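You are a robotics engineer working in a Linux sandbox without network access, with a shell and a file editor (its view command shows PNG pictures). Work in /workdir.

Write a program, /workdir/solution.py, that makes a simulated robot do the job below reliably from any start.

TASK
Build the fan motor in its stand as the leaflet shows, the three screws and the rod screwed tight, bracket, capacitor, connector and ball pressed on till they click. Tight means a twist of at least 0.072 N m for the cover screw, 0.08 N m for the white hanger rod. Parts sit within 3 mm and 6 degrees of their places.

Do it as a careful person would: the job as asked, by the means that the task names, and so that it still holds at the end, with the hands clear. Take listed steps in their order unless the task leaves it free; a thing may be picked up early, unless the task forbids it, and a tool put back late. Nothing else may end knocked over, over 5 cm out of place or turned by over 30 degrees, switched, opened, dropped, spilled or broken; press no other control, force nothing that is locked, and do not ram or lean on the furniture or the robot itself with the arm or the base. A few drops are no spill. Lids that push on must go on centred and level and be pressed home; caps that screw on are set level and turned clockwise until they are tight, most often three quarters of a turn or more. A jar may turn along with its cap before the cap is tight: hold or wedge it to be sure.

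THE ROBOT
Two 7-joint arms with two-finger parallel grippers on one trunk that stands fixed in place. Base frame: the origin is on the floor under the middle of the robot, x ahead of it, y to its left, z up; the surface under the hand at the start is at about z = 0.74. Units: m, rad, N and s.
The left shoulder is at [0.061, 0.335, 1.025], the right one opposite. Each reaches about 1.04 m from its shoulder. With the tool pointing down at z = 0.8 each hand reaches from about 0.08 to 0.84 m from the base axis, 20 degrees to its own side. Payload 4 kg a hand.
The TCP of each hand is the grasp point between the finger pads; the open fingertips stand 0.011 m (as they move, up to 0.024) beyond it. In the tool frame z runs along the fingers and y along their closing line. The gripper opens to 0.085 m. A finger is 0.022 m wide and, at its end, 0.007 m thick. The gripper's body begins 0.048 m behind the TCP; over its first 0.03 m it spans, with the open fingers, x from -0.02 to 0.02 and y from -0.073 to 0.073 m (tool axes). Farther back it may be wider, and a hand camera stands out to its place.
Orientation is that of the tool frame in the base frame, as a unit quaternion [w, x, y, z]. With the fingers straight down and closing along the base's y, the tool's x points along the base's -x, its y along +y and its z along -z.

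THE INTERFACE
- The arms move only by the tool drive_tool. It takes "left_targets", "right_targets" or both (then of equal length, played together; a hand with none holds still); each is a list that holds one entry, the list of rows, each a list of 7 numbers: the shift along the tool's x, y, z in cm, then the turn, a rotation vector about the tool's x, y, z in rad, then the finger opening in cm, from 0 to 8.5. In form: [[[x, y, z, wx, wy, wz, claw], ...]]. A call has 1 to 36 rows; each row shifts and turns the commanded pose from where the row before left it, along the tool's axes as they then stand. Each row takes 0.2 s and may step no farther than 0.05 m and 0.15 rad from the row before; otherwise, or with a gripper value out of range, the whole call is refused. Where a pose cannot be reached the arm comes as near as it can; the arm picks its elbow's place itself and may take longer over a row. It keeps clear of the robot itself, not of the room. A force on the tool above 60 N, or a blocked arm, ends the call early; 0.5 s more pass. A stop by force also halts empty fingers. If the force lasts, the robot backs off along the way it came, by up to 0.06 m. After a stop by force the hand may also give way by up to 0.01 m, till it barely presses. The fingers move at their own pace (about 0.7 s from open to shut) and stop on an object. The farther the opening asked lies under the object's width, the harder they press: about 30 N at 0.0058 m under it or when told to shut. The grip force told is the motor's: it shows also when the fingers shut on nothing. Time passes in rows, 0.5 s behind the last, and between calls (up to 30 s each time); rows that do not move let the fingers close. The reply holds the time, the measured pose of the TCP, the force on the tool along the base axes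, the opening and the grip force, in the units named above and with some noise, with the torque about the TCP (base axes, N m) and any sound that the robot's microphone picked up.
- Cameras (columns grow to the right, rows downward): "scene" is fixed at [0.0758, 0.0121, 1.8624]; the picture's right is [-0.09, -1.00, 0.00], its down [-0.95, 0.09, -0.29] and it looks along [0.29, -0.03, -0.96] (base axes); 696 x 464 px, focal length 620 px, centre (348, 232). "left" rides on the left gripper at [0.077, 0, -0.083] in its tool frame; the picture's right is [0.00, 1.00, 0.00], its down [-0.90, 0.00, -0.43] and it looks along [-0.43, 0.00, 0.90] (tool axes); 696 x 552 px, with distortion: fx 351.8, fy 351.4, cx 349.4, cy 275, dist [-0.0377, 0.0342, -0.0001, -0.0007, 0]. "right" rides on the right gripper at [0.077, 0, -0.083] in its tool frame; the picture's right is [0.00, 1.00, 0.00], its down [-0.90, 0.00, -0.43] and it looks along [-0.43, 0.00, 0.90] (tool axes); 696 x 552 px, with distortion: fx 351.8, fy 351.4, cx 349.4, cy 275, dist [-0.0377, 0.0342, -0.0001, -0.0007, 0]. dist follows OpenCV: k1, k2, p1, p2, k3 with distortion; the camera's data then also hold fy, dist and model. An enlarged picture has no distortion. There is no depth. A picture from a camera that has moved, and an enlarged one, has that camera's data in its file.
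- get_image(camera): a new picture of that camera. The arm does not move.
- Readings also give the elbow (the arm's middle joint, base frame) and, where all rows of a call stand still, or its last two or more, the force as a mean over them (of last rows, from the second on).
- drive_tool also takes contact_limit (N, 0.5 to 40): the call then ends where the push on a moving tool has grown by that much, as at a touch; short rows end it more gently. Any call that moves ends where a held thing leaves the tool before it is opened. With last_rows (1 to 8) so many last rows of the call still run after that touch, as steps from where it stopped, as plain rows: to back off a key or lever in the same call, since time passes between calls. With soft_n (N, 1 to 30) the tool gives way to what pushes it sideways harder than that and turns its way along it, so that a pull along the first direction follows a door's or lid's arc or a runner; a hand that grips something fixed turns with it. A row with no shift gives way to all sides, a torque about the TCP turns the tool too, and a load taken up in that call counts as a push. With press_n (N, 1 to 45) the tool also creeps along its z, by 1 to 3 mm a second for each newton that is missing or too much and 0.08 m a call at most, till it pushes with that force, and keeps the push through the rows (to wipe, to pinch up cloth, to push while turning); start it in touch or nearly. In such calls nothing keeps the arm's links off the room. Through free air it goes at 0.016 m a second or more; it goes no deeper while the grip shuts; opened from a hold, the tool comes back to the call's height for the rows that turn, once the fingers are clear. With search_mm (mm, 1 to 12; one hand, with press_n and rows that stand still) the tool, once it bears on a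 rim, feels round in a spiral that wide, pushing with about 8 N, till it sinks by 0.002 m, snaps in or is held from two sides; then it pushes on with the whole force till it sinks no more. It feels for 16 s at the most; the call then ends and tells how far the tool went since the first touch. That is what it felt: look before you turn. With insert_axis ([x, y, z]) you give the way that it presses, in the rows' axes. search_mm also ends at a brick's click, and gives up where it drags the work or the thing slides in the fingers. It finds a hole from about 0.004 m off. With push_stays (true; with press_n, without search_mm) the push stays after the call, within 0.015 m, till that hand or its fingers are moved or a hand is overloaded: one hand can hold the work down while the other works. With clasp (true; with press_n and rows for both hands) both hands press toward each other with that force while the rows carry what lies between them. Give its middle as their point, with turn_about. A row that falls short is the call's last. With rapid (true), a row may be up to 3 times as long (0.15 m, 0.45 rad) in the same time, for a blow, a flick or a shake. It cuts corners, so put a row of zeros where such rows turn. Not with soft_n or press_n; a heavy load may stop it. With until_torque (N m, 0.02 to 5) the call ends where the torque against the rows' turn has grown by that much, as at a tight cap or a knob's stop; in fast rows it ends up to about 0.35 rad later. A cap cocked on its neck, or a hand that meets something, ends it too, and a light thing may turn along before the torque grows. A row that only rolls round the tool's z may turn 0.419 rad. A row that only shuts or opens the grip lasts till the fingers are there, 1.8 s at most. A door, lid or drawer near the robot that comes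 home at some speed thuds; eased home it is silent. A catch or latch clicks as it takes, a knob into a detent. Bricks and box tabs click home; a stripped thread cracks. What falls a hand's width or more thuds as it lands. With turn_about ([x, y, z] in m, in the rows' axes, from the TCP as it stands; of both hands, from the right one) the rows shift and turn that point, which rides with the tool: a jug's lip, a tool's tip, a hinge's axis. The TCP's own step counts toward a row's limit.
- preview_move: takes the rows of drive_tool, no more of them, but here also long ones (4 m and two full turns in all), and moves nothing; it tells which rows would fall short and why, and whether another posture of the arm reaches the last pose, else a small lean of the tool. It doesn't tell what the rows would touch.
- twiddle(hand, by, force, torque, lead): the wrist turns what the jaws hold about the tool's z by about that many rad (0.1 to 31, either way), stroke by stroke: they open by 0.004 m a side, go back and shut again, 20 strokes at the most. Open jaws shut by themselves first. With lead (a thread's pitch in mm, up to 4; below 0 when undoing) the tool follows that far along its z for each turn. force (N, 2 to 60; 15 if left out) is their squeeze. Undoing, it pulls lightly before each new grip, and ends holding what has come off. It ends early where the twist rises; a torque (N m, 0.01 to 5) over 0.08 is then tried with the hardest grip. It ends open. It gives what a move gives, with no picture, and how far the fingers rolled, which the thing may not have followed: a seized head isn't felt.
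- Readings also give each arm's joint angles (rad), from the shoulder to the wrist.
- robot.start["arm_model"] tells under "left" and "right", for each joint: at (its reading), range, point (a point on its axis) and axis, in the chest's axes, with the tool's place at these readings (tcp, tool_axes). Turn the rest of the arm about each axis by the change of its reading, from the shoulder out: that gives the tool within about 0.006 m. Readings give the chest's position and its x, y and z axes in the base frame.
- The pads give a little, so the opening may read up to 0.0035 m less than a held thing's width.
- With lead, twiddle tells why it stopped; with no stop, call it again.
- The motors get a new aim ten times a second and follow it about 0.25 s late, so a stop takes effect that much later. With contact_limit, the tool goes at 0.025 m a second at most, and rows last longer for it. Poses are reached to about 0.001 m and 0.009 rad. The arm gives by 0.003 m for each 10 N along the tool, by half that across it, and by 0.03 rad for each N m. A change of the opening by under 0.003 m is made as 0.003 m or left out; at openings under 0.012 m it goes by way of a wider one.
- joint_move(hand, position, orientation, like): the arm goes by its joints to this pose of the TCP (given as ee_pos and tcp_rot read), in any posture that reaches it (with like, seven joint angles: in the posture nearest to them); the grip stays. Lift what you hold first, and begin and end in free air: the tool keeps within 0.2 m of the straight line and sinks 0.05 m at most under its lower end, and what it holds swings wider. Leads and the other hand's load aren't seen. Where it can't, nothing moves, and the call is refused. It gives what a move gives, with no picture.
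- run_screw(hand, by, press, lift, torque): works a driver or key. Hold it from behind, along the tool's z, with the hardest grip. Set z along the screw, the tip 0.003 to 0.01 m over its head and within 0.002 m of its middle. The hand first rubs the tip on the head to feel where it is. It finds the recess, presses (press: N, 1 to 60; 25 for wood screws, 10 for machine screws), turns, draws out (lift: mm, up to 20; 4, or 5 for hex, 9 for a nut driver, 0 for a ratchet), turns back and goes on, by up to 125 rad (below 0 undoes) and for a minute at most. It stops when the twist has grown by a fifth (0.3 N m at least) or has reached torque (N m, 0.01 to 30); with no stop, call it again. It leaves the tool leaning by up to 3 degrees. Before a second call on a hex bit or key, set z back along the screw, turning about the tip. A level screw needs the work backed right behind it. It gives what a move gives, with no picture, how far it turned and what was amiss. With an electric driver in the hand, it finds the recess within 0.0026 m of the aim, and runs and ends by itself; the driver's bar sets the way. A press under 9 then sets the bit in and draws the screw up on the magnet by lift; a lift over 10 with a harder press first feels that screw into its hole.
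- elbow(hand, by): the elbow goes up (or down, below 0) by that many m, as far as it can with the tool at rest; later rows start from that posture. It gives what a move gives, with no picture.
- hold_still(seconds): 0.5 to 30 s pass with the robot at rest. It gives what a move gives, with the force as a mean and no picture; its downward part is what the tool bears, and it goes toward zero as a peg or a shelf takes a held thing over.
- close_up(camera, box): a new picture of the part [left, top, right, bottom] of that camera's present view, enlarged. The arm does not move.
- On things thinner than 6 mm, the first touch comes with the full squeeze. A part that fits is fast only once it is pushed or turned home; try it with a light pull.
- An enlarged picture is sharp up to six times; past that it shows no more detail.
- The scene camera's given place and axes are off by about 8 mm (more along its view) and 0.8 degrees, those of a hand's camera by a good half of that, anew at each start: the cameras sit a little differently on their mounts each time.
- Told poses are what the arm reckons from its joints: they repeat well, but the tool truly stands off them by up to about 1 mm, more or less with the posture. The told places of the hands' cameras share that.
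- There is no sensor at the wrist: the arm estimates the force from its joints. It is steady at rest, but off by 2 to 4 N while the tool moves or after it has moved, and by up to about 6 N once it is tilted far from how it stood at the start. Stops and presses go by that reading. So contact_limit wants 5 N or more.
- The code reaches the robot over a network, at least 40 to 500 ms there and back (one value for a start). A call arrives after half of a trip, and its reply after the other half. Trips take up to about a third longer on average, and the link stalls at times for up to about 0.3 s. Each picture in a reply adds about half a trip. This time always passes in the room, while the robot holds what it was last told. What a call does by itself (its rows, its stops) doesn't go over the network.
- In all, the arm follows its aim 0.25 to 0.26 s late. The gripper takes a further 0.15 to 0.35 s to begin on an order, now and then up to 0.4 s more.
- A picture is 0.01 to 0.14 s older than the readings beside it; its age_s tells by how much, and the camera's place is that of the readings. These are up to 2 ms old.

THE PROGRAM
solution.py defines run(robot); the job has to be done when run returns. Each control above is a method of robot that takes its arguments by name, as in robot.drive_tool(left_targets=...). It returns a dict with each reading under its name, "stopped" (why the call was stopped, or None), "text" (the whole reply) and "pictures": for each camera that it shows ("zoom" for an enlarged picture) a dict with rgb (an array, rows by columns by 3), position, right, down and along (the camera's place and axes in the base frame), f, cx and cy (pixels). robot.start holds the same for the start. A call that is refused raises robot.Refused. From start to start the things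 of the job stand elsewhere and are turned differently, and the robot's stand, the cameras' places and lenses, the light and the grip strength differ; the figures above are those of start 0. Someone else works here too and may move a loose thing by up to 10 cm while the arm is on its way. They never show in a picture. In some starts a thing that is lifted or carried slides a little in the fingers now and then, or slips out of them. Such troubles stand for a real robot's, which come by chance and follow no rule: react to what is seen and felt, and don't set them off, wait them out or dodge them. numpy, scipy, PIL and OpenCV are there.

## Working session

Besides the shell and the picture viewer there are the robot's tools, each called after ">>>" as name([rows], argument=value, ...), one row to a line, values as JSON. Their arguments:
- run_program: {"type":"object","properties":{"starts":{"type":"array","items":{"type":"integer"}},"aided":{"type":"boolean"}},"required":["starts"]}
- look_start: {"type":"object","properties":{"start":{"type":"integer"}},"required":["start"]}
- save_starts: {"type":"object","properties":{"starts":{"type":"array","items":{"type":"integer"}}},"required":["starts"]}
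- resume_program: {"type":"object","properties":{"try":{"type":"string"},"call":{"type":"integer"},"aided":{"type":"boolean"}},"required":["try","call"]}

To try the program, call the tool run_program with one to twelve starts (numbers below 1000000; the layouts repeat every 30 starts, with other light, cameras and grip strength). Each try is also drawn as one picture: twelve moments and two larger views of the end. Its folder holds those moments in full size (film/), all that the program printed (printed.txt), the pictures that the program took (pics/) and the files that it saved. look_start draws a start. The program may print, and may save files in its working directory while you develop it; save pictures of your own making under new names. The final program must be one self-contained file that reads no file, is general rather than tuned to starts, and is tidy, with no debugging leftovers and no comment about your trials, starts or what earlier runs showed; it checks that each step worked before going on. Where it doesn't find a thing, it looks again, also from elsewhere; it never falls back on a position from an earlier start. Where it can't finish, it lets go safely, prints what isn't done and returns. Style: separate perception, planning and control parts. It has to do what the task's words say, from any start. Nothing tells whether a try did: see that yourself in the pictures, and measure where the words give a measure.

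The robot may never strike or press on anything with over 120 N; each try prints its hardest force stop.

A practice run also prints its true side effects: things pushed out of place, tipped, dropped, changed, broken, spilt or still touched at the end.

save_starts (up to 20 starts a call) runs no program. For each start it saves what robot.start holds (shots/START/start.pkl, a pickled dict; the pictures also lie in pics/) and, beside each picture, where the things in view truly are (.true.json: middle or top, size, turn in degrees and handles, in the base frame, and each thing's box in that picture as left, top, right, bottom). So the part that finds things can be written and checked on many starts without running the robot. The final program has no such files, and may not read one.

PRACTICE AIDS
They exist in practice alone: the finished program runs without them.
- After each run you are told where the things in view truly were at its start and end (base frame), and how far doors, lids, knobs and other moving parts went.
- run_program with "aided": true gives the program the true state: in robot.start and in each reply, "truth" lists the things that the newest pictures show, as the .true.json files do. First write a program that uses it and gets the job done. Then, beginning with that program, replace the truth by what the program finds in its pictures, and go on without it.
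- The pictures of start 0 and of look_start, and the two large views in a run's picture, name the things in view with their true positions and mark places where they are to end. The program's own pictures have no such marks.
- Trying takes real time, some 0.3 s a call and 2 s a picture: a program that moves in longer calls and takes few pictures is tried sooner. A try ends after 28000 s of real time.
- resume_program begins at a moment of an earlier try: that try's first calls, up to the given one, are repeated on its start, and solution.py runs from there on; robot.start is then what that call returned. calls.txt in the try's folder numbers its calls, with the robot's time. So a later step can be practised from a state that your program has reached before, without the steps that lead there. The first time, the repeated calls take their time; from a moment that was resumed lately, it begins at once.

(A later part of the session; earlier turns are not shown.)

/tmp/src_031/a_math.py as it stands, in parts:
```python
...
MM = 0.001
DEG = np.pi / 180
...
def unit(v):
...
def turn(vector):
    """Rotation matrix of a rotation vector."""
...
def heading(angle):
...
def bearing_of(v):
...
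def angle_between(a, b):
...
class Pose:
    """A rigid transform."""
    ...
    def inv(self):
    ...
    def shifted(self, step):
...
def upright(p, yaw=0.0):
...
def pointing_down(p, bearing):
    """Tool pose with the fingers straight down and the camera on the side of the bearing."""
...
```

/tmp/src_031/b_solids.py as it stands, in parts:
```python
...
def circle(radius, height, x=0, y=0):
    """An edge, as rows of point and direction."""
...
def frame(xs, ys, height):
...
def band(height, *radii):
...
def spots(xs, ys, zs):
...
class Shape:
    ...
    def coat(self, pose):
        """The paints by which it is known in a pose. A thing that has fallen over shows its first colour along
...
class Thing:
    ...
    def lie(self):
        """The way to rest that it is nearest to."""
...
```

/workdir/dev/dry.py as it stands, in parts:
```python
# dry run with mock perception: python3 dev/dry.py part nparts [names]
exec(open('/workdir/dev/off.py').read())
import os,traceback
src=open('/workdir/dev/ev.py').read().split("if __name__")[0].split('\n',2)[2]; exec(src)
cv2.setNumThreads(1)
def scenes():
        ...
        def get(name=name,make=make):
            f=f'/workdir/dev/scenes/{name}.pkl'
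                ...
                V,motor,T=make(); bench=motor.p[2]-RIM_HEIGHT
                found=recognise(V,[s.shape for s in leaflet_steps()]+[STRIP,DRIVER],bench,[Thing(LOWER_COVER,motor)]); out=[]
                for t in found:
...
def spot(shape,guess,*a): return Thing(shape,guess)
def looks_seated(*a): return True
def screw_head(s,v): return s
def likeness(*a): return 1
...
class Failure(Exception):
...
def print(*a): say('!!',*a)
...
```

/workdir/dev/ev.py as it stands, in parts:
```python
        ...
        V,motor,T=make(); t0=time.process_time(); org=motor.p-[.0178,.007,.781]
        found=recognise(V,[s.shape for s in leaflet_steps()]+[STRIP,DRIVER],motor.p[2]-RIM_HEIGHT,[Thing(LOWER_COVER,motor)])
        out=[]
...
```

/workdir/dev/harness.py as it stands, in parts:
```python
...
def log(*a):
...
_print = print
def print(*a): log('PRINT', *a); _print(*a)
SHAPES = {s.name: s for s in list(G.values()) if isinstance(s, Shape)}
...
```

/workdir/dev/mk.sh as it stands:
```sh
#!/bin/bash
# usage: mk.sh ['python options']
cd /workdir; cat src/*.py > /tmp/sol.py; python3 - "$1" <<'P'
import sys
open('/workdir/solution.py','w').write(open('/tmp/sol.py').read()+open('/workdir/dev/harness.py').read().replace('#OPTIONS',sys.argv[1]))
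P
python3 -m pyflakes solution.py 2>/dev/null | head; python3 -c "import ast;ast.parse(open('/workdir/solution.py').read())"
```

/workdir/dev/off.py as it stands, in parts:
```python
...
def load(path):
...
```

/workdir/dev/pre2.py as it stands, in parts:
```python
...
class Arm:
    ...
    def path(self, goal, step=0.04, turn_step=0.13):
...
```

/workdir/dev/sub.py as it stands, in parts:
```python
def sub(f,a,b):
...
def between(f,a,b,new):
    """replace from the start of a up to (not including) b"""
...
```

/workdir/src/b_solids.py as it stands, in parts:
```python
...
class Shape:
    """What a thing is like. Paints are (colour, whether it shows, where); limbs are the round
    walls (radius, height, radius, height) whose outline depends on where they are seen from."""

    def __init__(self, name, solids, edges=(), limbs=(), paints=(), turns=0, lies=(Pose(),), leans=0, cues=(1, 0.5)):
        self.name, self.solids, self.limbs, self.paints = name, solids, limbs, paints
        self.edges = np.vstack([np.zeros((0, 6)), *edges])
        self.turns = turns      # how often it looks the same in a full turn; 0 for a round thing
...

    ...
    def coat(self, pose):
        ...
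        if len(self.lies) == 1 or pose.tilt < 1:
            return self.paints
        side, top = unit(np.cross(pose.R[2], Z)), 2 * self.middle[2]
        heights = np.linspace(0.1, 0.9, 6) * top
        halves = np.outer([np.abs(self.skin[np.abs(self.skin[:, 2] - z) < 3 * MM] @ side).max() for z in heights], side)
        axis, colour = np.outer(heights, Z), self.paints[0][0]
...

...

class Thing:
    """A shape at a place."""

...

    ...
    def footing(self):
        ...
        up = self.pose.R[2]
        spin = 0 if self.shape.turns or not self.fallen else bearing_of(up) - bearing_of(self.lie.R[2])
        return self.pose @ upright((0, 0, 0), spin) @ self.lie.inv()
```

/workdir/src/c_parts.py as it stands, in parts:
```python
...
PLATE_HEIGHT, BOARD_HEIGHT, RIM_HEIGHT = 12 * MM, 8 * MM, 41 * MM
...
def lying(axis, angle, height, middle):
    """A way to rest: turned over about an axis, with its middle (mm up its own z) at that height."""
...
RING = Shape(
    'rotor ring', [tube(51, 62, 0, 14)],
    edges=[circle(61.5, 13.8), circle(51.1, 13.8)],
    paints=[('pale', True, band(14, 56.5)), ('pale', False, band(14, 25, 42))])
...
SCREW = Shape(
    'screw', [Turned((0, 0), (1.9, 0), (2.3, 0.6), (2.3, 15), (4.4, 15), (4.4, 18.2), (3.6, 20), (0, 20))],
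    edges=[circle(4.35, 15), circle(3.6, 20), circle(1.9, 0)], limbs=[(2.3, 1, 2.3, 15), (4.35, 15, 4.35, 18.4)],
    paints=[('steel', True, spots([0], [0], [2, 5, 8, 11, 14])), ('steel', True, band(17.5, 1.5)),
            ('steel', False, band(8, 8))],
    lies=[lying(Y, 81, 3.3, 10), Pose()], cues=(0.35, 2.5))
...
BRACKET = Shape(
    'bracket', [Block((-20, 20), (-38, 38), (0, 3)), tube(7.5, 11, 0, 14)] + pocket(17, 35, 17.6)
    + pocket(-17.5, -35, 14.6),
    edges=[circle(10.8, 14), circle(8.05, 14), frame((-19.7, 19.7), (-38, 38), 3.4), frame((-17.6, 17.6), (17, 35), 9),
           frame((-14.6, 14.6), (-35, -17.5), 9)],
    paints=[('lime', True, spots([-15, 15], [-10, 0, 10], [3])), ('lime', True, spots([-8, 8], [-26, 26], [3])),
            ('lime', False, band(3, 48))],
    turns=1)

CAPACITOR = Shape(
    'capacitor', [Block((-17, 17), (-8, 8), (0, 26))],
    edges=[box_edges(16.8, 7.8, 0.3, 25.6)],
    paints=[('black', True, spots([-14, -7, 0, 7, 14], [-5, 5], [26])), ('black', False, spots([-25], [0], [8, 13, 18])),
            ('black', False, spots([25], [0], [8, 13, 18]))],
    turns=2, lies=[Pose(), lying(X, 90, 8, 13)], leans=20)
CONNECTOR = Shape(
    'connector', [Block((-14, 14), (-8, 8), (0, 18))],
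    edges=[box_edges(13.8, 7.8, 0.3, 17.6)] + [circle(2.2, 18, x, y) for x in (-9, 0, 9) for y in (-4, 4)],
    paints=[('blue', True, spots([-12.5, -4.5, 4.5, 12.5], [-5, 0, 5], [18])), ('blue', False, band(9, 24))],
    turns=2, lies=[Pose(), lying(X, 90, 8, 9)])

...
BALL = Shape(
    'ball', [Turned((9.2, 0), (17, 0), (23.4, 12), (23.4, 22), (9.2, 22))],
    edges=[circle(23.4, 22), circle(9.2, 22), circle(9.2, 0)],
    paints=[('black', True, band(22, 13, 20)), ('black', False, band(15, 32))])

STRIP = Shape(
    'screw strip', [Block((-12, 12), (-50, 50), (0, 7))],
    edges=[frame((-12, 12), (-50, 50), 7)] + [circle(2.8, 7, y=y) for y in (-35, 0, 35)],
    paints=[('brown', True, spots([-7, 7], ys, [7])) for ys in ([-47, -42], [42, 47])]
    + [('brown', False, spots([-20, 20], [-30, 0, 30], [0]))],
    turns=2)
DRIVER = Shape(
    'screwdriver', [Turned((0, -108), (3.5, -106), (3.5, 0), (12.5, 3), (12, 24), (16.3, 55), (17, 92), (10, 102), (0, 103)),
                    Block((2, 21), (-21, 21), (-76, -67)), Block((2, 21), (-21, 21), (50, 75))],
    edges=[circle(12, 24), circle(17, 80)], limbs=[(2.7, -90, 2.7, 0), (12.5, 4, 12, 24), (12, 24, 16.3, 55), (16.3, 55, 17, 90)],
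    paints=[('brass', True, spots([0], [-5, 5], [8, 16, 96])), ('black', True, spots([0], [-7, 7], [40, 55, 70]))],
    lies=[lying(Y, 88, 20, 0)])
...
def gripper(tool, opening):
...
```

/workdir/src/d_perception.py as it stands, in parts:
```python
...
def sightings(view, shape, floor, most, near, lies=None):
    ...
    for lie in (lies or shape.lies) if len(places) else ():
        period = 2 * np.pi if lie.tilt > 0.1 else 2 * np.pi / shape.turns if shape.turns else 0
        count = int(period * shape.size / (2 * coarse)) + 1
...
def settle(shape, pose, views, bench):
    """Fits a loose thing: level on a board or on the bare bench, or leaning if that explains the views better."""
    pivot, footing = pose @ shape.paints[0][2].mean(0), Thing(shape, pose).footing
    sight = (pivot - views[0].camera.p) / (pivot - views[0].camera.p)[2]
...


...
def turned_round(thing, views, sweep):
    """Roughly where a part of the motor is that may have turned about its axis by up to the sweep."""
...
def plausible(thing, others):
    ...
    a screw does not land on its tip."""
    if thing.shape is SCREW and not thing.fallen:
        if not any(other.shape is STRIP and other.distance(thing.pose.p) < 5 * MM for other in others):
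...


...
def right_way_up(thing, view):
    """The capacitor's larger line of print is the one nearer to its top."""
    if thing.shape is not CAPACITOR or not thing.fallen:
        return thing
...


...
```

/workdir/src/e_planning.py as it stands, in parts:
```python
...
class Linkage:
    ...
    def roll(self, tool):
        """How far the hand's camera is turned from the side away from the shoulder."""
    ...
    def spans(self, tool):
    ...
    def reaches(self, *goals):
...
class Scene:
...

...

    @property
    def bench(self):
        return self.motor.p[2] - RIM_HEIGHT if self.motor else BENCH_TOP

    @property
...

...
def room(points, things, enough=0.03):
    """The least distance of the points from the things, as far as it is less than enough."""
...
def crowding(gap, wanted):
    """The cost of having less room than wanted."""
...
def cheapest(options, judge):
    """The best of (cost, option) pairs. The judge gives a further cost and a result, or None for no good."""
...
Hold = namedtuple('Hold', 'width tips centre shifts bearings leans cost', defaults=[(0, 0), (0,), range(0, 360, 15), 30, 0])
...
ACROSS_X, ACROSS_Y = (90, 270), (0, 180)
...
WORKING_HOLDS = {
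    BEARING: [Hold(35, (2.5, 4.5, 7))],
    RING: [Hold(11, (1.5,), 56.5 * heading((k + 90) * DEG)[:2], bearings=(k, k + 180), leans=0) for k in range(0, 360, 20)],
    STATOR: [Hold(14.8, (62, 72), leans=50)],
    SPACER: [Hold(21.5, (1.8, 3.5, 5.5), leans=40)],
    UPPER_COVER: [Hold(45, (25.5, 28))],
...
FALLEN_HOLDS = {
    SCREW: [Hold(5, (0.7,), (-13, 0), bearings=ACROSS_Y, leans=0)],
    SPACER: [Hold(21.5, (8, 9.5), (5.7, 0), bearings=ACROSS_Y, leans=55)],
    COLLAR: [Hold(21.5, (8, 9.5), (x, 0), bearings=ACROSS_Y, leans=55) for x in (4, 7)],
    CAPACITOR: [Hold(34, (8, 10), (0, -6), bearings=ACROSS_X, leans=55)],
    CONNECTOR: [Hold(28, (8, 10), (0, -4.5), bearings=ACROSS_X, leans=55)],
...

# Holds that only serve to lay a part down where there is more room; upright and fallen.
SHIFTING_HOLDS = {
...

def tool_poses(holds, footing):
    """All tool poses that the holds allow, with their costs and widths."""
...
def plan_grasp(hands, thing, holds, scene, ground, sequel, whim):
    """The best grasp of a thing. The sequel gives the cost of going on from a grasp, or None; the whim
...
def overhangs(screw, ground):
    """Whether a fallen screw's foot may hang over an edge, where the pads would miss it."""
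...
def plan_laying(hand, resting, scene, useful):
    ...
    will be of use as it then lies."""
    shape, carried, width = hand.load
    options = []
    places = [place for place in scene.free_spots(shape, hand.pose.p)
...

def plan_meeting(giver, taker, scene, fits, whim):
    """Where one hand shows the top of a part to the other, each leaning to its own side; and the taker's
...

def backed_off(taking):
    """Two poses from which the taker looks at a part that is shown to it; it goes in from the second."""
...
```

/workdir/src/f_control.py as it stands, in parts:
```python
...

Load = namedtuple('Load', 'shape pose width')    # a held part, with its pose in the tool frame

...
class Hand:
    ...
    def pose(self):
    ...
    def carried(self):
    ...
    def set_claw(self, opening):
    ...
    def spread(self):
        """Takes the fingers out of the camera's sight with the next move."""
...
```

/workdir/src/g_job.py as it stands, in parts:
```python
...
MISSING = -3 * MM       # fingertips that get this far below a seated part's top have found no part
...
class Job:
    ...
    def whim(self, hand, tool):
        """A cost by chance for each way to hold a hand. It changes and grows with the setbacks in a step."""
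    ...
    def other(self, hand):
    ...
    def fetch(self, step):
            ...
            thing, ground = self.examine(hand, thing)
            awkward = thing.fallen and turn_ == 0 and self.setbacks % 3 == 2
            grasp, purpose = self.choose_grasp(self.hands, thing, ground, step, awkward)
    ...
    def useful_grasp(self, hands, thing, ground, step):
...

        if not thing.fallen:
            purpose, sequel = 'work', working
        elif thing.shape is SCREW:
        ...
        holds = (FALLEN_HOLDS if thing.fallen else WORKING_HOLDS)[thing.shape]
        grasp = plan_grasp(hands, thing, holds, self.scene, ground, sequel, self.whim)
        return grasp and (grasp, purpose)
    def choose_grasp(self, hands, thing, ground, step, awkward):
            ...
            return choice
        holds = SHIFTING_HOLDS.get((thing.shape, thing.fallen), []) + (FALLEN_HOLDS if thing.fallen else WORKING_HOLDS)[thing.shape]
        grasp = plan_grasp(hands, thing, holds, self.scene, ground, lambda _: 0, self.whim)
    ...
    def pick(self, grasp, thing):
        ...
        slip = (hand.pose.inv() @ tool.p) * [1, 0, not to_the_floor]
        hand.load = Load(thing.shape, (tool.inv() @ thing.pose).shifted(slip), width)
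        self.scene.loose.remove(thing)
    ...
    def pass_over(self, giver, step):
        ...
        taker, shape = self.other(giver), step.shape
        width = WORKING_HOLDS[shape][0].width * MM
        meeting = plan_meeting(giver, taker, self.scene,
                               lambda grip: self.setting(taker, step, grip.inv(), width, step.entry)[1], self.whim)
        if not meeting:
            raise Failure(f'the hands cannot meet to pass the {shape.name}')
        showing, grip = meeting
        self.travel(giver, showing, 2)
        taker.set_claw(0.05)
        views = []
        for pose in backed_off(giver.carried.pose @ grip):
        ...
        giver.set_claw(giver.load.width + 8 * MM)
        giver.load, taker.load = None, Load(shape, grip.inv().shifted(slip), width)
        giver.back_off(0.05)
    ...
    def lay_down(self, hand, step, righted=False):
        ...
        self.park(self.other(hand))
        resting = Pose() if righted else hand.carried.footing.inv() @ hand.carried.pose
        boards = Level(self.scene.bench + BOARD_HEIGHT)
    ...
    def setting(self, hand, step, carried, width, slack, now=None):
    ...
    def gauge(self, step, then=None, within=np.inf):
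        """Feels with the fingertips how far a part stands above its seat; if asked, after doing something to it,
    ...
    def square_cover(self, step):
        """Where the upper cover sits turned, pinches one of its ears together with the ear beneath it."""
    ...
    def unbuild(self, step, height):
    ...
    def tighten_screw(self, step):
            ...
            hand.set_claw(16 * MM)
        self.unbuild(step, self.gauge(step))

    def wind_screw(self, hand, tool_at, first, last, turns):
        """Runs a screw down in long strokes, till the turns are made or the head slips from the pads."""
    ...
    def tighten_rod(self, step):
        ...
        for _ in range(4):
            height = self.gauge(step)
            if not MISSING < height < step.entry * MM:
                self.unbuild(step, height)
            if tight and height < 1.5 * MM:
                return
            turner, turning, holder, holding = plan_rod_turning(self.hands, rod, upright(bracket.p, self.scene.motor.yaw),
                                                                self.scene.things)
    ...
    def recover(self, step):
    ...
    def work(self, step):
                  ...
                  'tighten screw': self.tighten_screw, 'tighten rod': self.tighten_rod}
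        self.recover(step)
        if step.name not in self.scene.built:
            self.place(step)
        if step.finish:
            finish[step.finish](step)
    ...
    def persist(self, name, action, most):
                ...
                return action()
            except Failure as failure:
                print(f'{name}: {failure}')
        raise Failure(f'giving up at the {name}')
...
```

View /tmp/m.png

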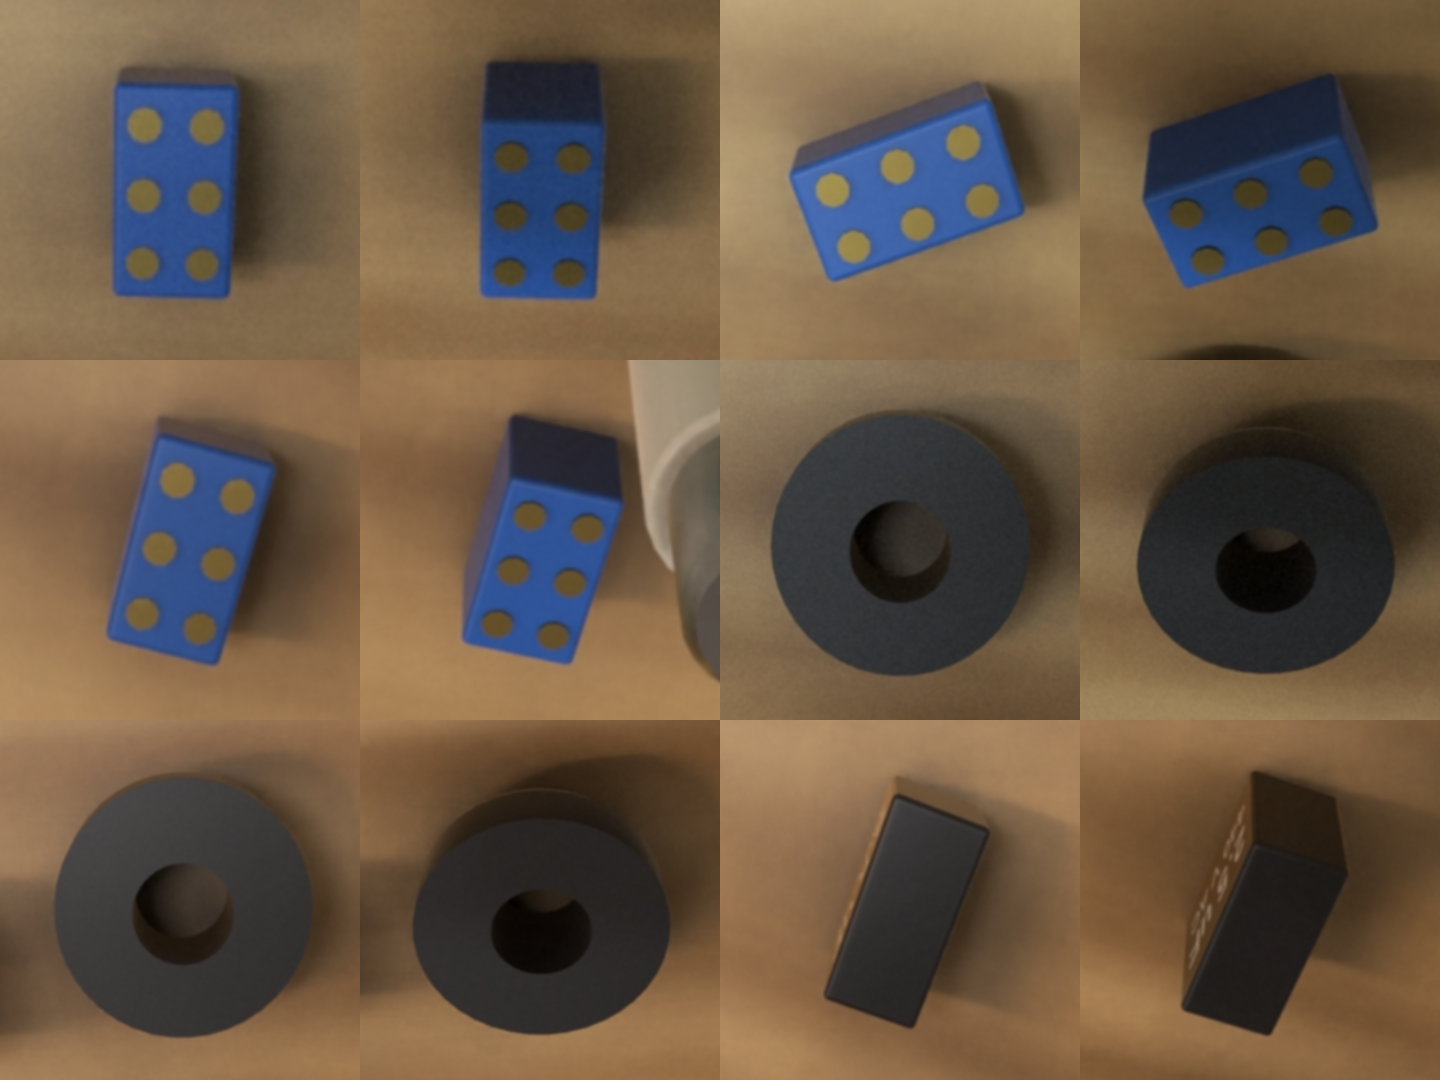

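```bash
cd /workdir && cat > /tmp/e7.py <<'EOF'
import sys; sys.path.insert(0,'dev')
from sub import *
sub('b','''    """What a thing is like. Paints are (colour, whether it shows, where); limbs are the round
    walls (radius, height, radius, height) whose outline depends on where they are seen from."""

    def __init__(self, name, solids, edges=(), limbs=(), paints=(), turns=0, lies=(Pose(),), leans=0, cues=(1, 0.5)):
        self.name, self.solids, self.limbs, self.paints = name, solids, limbs, paints
''','''    """What a thing is like. Paints are (colour, whether it shows, where), from above and from below; limbs are
    the round walls (radius, height, radius, height) whose outline depends on where they are seen from."""

    def __init__(self, name, solids, edges=(), limbs=(), paints=(), underside=(), turns=0, lies=(Pose(),), leans=0,
                 cues=(1, 0.5)):
        self.name, self.solids, self.limbs, self.paints, self.underside = name, solids, limbs, paints, underside
''')
sub('b','''            return self.paints
        side''','''            return self.paints
        if self.underside and pose.tilt > np.pi - 1:
            return self.underside
        side''')
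sub('b','''    @property
    def fallen(self):
        return self.lie.tilt > 0.1
''','''    @property
    def stance(self):
        return (UPRIGHT, FALLEN, OVERTURNED)[round(self.lie.tilt / (np.pi / 2))]
''')
sub('b','''self.shape.turns or not self.fallen else''','''self.shape.turns or self.stance != FALLEN else''')
sub('b','''class Thing:''','''UPRIGHT, FALLEN, OVERTURNED = 'upright', 'fallen', 'overturned'


class Thing:''')
sub('c','''frame((-14.6, 14.6), (-35, -17.5), 9)],''','''frame((-14.6, 14.6), (-35, -17.5), 9), frame((-19.7, 19.7), (-38, 38), 0), circle(7.8, 0)],''')
sub('c','''            ('lime', False, band(3, 48))],
    turns=1)''','''            ('lime', False, band(3, 48))],
    underside=[('lime', True, spots([-15, 15], [-32, -16, 0, 16, 32], [0])), ('lime', False, band(0, 48))],
    turns=1, lies=[Pose(), lying(X, 180, 7, 7)], leans=12)''')
sub('c','''    turns=2, lies=[Pose(), lying(X, 90, 8, 9)])''','''    underside=[('blue', True, spots([x], [-4, 4], [0])) for x in (-9, 9)] + [('blue', False, band(9, 24))],
    turns=2, lies=[Pose(), lying(X, 90, 8, 9), lying(X, 180, 9, 9)])''')
sub('c','''circle(9.2, 22), circle(9.2, 0)],
    paints=[('black', True, band(22, 13, 20)), ('black', False, band(15, 32))])''','''circle(23.4, 12), circle(9.2, 22), circle(9.2, 0)],
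    paints=[('black', True, band(22, 13, 20)), ('black', False, band(15, 32))],
    underside=[('black', True, np.vstack([band(0, 13), band(6, 20)])), ('black', False, band(15, 32))],
    lies=[Pose(), lying(X, 180, 11, 11)])''')
sub('d','period = 2 * np.pi if lie.tilt > 0.1 else','period = 2 * np.pi if Thing(shape, lie).stance == FALLEN else')
sub('d','pose @ shape.paints[0][2].mean(0), Thing','pose @ shape.coat(pose)[0][2].mean(0), Thing')
sub('d','thing.shape is SCREW and not thing.fallen','thing.shape is SCREW and thing.stance == UPRIGHT')
sub('d','or not thing.fallen:','or thing.stance != FALLEN:')
between('e','# Holds that only serve','def tool_poses','''# Holds for a part that lies upside down, to be passed to the other hand.
OVERTURNED_HOLDS = {
    BRACKET: [Hold(39.4, (8,), (0, y), bearings=ACROSS_X, leans=40) for y in (-28, 28)],
    CONNECTOR: [Hold(16, (10,), bearings=ACROSS_Y)],
    BALL: [Hold(46.8, (2, 4.5), leans=20)],
}

USEFUL_HOLDS = {UPRIGHT: WORKING_HOLDS, FALLEN: FALLEN_HOLDS, OVERTURNED: OVERTURNED_HOLDS}

# Holds that only serve to lay a part down where there is more room.
SHIFTING_HOLDS = {
    (RING, UPRIGHT): [hold._replace(tips=(8.5,)) for hold in WORKING_HOLDS[RING]],
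    (SCREW, FALLEN): [Hold(8.8, (0.7, 2.5), (x, 0), bearings=ACROSS_Y, leans=10) for x in (0, 8, 15)]
    + [Hold(20 * abs(np.sin(k * DEG)) + 5.6 * abs(np.cos(k * DEG)), (0.7,), (0, 0), (0, -4, 4, -8, 8, -12, 12), (k, k + 180), 0, 1.5)
       for k in range(15, 180, 15)],
    (BRACKET, UPRIGHT): [Hold(39.4, (1.5,), (0, y), bearings=ACROSS_X) for y in (0, -25, 25)],
    (BRACKET, OVERTURNED): [Hold(39.4, (8,), bearings=ACROSS_X, shifts=(0, -12, 12))],
    (CAPACITOR, UPRIGHT): [Hold(16, (12, 18), bearings=ACROSS_Y, shifts=(0, -10, 10))],
    (CAPACITOR, FALLEN): [Hold(34, (3, 8, 11), bearings=ACROSS_X, shifts=(0, -10, 10, -16, 16)),
                          Hold(26, (3, 8, 11), bearings=ACROSS_Y, shifts=(0, -10, 10, -18, 18))],
    (CONNECTOR, UPRIGHT): [Hold(16, (8, 12), bearings=ACROSS_Y, shifts=(0, -10, 10))],
    (CONNECTOR, FALLEN): [Hold(18, (3, 8, 11), bearings=ACROSS_Y, shifts=(0, -10, 10))],
    (CONNECTOR, OVERTURNED): [Hold(28, (8, 12), bearings=ACROSS_X, shifts=(0, -6, 6))],
}


''')
between('e','def plan_meeting(','def backed_off(','''def taking_grips(shape, giving, width):
    """The best grips with which a second hand can take a part from a hand that has that pose in the part's frame:
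    cost, tool pose in that frame, and width. It had best close across the fingers of the first, and not face it."""
    fingers, footing = gripper(giving, width + 8 * MM), upright((0, 0, 0), 0 if shape.turns else bearing_of(giving.R[:, 1]))
    grips = [(cost + 3 * abs(grip.R[:, 1] @ giving.R[:, 1]) + 3 * max(-grip.axis @ giving.axis, 0), grip, width)
             for cost, grip, width in tool_poses(WORKING_HOLDS[shape], footing)
             if angle_between(grip.axis, giving.axis) < 152 * DEG]
    return (grip for grip in sorted(grips, key=lambda grip: grip[0])
            if room(gripper(grip[1], grip[2] + 10 * MM).skin, [fingers], MM) >= 0)


def plan_meeting(giver, taker, scene, fits, whim):
    """The pose in which one hand shows the top of a part to the other, each leaning to its own side; the
    taker's pose in the part's frame, and the width that it takes."""
    shape, giving, things = giver.load.shape, giver.load.pose.inv(), scene.things
    grips = itertools.islice((grip for grip in taking_grips(shape, giving, giver.load.width) if fits(*grip[1:])), 4)

    def judge(option):
        spot, towards, tilt, grip, width = option
        across, down = unit(giving.axis - grip.axis), unit(giving.axis + grip.axis)
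        R = turn(heading(towards + np.pi / 2) * tilt) @ pointing_down(spot, towards).R @ [across, np.cross(down, across), down]
        part = Pose(spot - R @ shape.middle, R)
        showing, taking = part @ giving, part @ grip
        if not (giver.arm.spans(showing) and taker.arm.spans(taking)):
            return None
        outline = np.vstack([gripper(showing, giver.load.width + 8 * MM).skin, gripper(taking, width + 10 * MM).skin])
        gap = room(outline, things, 0.04)
        if gap < 0.02 or outline[:, 2].min() < scene.bench + 0.04:
            return None
        if not (giver.arm.reaches(showing) and taker.arm.reaches(taking, *backed_off(taking))):
            return None
        rolls = abs(giver.arm.roll(showing)) + abs(taker.arm.roll(taking))
        return crowding(gap, 0.04) + 0.25 * rolls + whim(giver, showing), (showing, grip, width)

    spots_ = [scene.motor.p + [x, y, z] for x in (-0.1, -0.03, 0.04) for y in (-0.3, -0.2, 0.2) for z in (0.04, 0.08, 0.13, 0.18)]
    options = [(cost + 12 * (spot[2] - scene.bench) + 3 * abs(spot[1]) + abs(swerve) + 2 * abs(tilt),
                (spot, taker.side * np.pi / 2 + swerve, tilt, grip, width))
               for cost, grip, width in grips for spot in spots_ for swerve in (0, -0.4, 0.4) for tilt in (0, -0.17, 0.17)]
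    return cheapest(options, judge)[1]


''')
sub('e','    shape, carried, width = hand.load\n    options = []','    shape, carried, width, _ = hand.load\n    options = []')
sub('f',"Load = namedtuple('Load', 'shape pose width')    # a held part, with its pose in the tool frame","# A held part: its pose in the tool frame, the width between the pads, and how it can be put down again.\nLoad = namedtuple('Load', 'shape pose width resting')")
between('g','        if not thing.fallen:\n            purpose','        grasp = plan_grasp(hands, thing, holds, self.scene, ground, sequel','''        def passing(grasp):
            grips = taking_grips(thing.shape, thing.pose.inv() @ grasp.tool, grasp.width)
            return next((cost for cost, _, _ in grips), None)

        if thing.stance == UPRIGHT:
            purpose, sequel = 'work', working
        elif thing.stance == FALLEN and thing.shape is not SCREW:
            purpose, sequel = 'right', functools.partial(cost_of_righting, thing=thing)
        elif thing.shape is SCREW and overhangs(thing, ground):
            return None
        else:
            purpose, sequel = 'pass', passing
            _, grip, width = min(tool_poses(WORKING_HOLDS[thing.shape], Pose()), key=lambda option: option[0])
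            hands = [hand for hand in hands if self.setting(self.other(hand), step, grip.inv(), width, step.entry)[1]]
        holds = USEFUL_HOLDS[thing.stance][thing.shape]
''')
sub('g',"holds = SHIFTING_HOLDS.get((thing.shape, thing.fallen), []) + (FALLEN_HOLDS if thing.fallen else WORKING_HOLDS)[thing.shape]","holds = SHIFTING_HOLDS.get((thing.shape, thing.stance), []) + USEFUL_HOLDS[thing.stance][thing.shape]")
sub('g','awkward = thing.fallen and turn_','awkward = thing.stance != UPRIGHT and turn_')
sub('g','(tool.inv() @ thing.pose).shifted(slip), width)','(tool.inv() @ thing.pose).shifted(slip), width, thing.footing.inv() @ thing.pose)')
sub('g','''        width = WORKING_HOLDS[shape][0].width * MM
        meeting = plan_meeting(giver, taker, self.scene,
                               lambda grip: self.setting(taker, step, grip.inv(), width, step.entry)[1], self.whim)''','''        meeting = plan_meeting(giver, taker, self.scene,
                               lambda grip, width: self.setting(taker, step, grip.inv(), width, step.entry)[1], self.whim)''')
sub('g','showing, grip = meeting','showing, grip, width = meeting')
sub('g','        taker.set_claw(0.05)\n','        taker.spread()\n')
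sub('g','Load(shape, grip.inv().shifted(slip), width)','Load(shape, grip.inv().shifted(slip), width, Pose())')
sub('g','resting = Pose() if righted else hand.carried.footing.inv() @ hand.carried.pose','resting = Pose() if righted else hand.load.resting')
# screws: keep turning one that has taken its thread
sub('g','''        self.unbuild(step, self.gauge(step))

    def wind''','''        height = self.gauge(step)
        if not MISSING < height < 3 * MM:
            self.unbuild(step, height)
        raise Failure(f'the {step.name} does not come tight')

    def wind''')
sub('g','''        self.recover(step)
        if step.name not''','''        self.recover(step)
        if step.name == 'screw 1' and self.setbacks % 3 == 2:
            self.square_cover(self.done[-1])
        if step.name not''')
sub('g','''            except Failure as failure:
                print(f'{name}: {failure}')''','''            except (Failure, ValueError, IndexError, cv2.error) as failure:
                print(f'{name}: {failure}')''')
sub('h',"def print(*a): log('PRINT', *a); _print(*a)","def print(*a): log('PRINT', *a, '' if isinstance(sys.exc_info()[1], Failure) else traceback.format_exc()); _print(*a)")
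sub('dev/dry.py',"+[STRIP,DRIVER],bench,","+[STRIP,DRIVER],motor,")
sub('dev/ev.py',"motor.p[2]-RIM_HEIGHT,[Thing(LOWER","motor,[Thing(LOWER")
sub('dev/dry.py',"def looks_seated(*a): return True","def looks_seated(*a): return True\ndef turned_round(t,v,s): return t.pose@upright((0,0,0),0.01 if s>1 and not getattr(t,'x',0) else 0)")
EOF
python3 /tmp/e7.py; grep -n "fallen" src/*.py | grep -v '"""\|#' ; dev/mk.sh ""; (python3 dev/dry.py 0 2 > /tmp/o1.txt &  python3 dev/dry.py 1 2 > /tmp/o2.txt; wait); cat /tmp/o1.txt /tmp/o2.txt | cut -c1-420
```

```text
src/b_solids.py:175:UPRIGHT, FALLEN, OVERTURNED = 'upright', 'fallen', 'overturned'
020_start1 4s rows 1971 !! upper cover: the upper cover is not on its seat !! upper cover: the upper cover is not on its seat FAILED giving up at the upper cover
020_start2 7s rows 2214 spacer:shift l l5 o14; spacer:right l l55 o14; !! upper cover: the upper cover is not on its seat !! upper cover: the upper cover is not on its seat FAILED giving up at the upper cover
021_start10 5s rows 1968 !! upper cover: the upper cover is not on its seat !! upper cover: the upper cover is not on its seat FAILED giving up at the upper cover
021_start17 5s rows 1985 !! upper cover: the upper cover is not on its seat !! upper cover: the upper cover is not on its seat FAILED giving up at the upper cover
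021_start22 5s rows 1983 !! upper cover: the upper cover is not on its seat !! upper cover: the upper cover is not on its seat FAILED giving up at the upper cover
021_start6 6s rows 1993 spacer:work l l10 o14; !! upper cover: the upper cover is not on its seat !! upper cover: the upper cover is not on its seat FAILED giving up at the upper cover
021_start8 8s rows 1989 bearing:work l l10 o14; spacer:work l l10 o14; bearing:work l l30 o14; !! upper cover: the upper cover is not on its seat !! upper cover: the upper cover is not on its seat FAILED giving up at the upper cover
026_start0 6s rows 1943 !! upper cover: the upper cover is not on its seat !! upper cover: the upper cover is not on its seat FAILED giving up at the upper cover
029_start1 5s rows 1965 !! upper cover: the upper cover is not on its seat !! upper cover: the upper cover is not on its seat FAILED giving up at the upper cover
029_start11 5s rows 1963 bearing:work l l10 o14; !! upper cover: the upper cover is not on its seat !! upper cover: the upper cover is not on its seat FAILED giving up at the upper cover
029_start4 8s rows 1974 bearing:work l l10 o14; spacer:work l l10 o14; !! upper cover: the upper cover is not on its seat !! upper cover: the upper cover is not on its seat FAILED giving up at the upper cover
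030_start0 6s rows 1945 !! upper cover: the upper cover is not on its seat !! upper cover: the upper cover is not on its seat FAILED giving up at the upper cover
030_start2 5s rows 1995 stator:work l l30 o14; spacer:work l l10 o14; !! upper cover: the upper cover is not on its seat !! upper cover: the upper cover is not on its seat FAILED giving up at the upper cover
031_start1 5s rows 1965 !! upper cover: the upper cover is not on its seat !! upper cover: the upper cover is not on its seat FAILED giving up at the upper cover
031_start14 5s rows 1966 !! upper cover: the upper cover is not on its seat !! upper cover: the upper cover is not on its seat FAILED giving up at the upper cover
031_start19 5s rows 2003 spacer:work l l10 o14; !! upper cover: the upper cover is not on its seat !! upper cover: the upper cover is not on its seat FAILED giving up at the upper cover
031_start22 5s rows 1981 !! upper cover: the upper cover is not on its seat !! upper cover: the upper cover is not on its seat FAILED giving up at the upper cover
031_start7 5s rows 1980 stator:work l l20 o14; bearing:work l l10 o14; !! upper cover: the upper cover is not on its seat !! upper cover: the upper cover is not on its seat FAILED giving up at the upper cover
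bearing hidden 0.00/0.09 angle 94/92 | rotor ring hidden 0.17/0.17 angle 91/91 | stator hidden 0.06/0.29 angle 90/63 | spacer hidden 0.09/0.19 angle 95/93 | upper cover hidden 0.08/0.14 angle 91/66 | 020_start11 5s rows 1962 bearing:work l l10 o14; !! upper cover: the upper cover is not on its seat !! upper cover: the upper cover is not on its seat FAILED giving up at the upper cover
020_start24 5s rows 1990 stator:work l l10 o14; !! upper cover: the upper cover is not on its seat !! upper cover: the upper cover is not on its seat FAILED giving up at the upper cover
021_start14 5s rows 1971 !! upper cover: the upper cover is not on its seat !! upper cover: the upper cover is not on its seat FAILED giving up at the upper cover
021_start19 5s rows 1975 stator:work l l30 o14; spacer:work l l10 o14; !! upper cover: the upper cover is not on its seat !! upper cover: the upper cover is not on its seat FAILED giving up at the upper cover
021_start3 6s rows 1977 !! upper cover: the upper cover is not on its seat !! upper cover: the upper cover is not on its seat FAILED giving up at the upper cover
021_start7 5s rows 1976 bearing:work l l10 o14; !! upper cover: the upper cover is not on its seat !! upper cover: the upper cover is not on its seat FAILED giving up at the upper cover
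025_start2 9s rows 2239 stator:work l l30 o14; spacer:shift l l5 o14; spacer:right l l55 o14; !! upper cover: the upper cover is not on its seat !! upper cover: the upper cover is not on its seat FAILED giving up at the upper cover
026_start6 6s rows 1995 spacer:work l l10 o14; !! upper cover: the upper cover is not on its seat !! upper cover: the upper cover is not on its seat FAILED giving up at the upper cover
029_start10 5s rows 1981 !! upper cover: the upper cover is not on its seat !! upper cover: the upper cover is not on its seat FAILED giving up at the upper cover
029_start17 4s rows 1989 !! upper cover: the upper cover is not on its seat !! upper cover: the upper cover is not on its seat FAILED giving up at the upper cover
029_start5 5s rows 1970 !! upper cover: the upper cover is not on its seat !! upper cover: the upper cover is not on its seat FAILED giving up at the upper cover
030_start17 4s rows 1988 !! upper cover: the upper cover is not on its seat !! upper cover: the upper cover is not on its seat FAILED giving up at the upper cover
030_start7 5s rows 1980 stator:work l l20 o14; bearing:work l l10 o14; !! upper cover: the upper cover is not on its seat !! upper cover: the upper cover is not on its seat FAILED giving up at the upper cover
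031_start10 5s rows 1981 !! upper cover: the upper cover is not on its seat !! upper cover: the upper cover is not on its seat FAILED giving up at the upper cover
031_start17 5s rows 1987 !! upper cover: the upper cover is not on its seat !! upper cover: the upper cover is not on its seat FAILED giving up at the upper cover
031_start2 5s rows 1998 stator:work l l30 o14; spacer:work l l10 o14; !! upper cover: the upper cover is not on its seat !! upper cover: the upper cover is not on its seat FAILED giving up at the upper cover
031_start4 9s rows 1974 bearing:work l l10 o14; spacer:work l l10 o14; !! upper cover: the upper cover is not on its seat !! upper cover: the upper cover is not on its seat FAILED giving up at the upper cover
031_start8 8s rows 1986 bearing:work l l10 o14; spacer:work l l10 o14; bearing:work l l30 o14; !! upper cover: the upper cover is not on its seat !! upper cover: the upper cover is not on its seat FAILED giving up at the upper cover
bearing hidden 0.00/0.09 angle 94/92 | rotor ring hidden 0.11/0.17 angle 101/91 | stator hidden 0.06/0.31 angle 90/63 | spacer hidden 0.10/0.21 angle 94/93 | upper cover hidden 0.08/0.14 angle 91/67 | 
```

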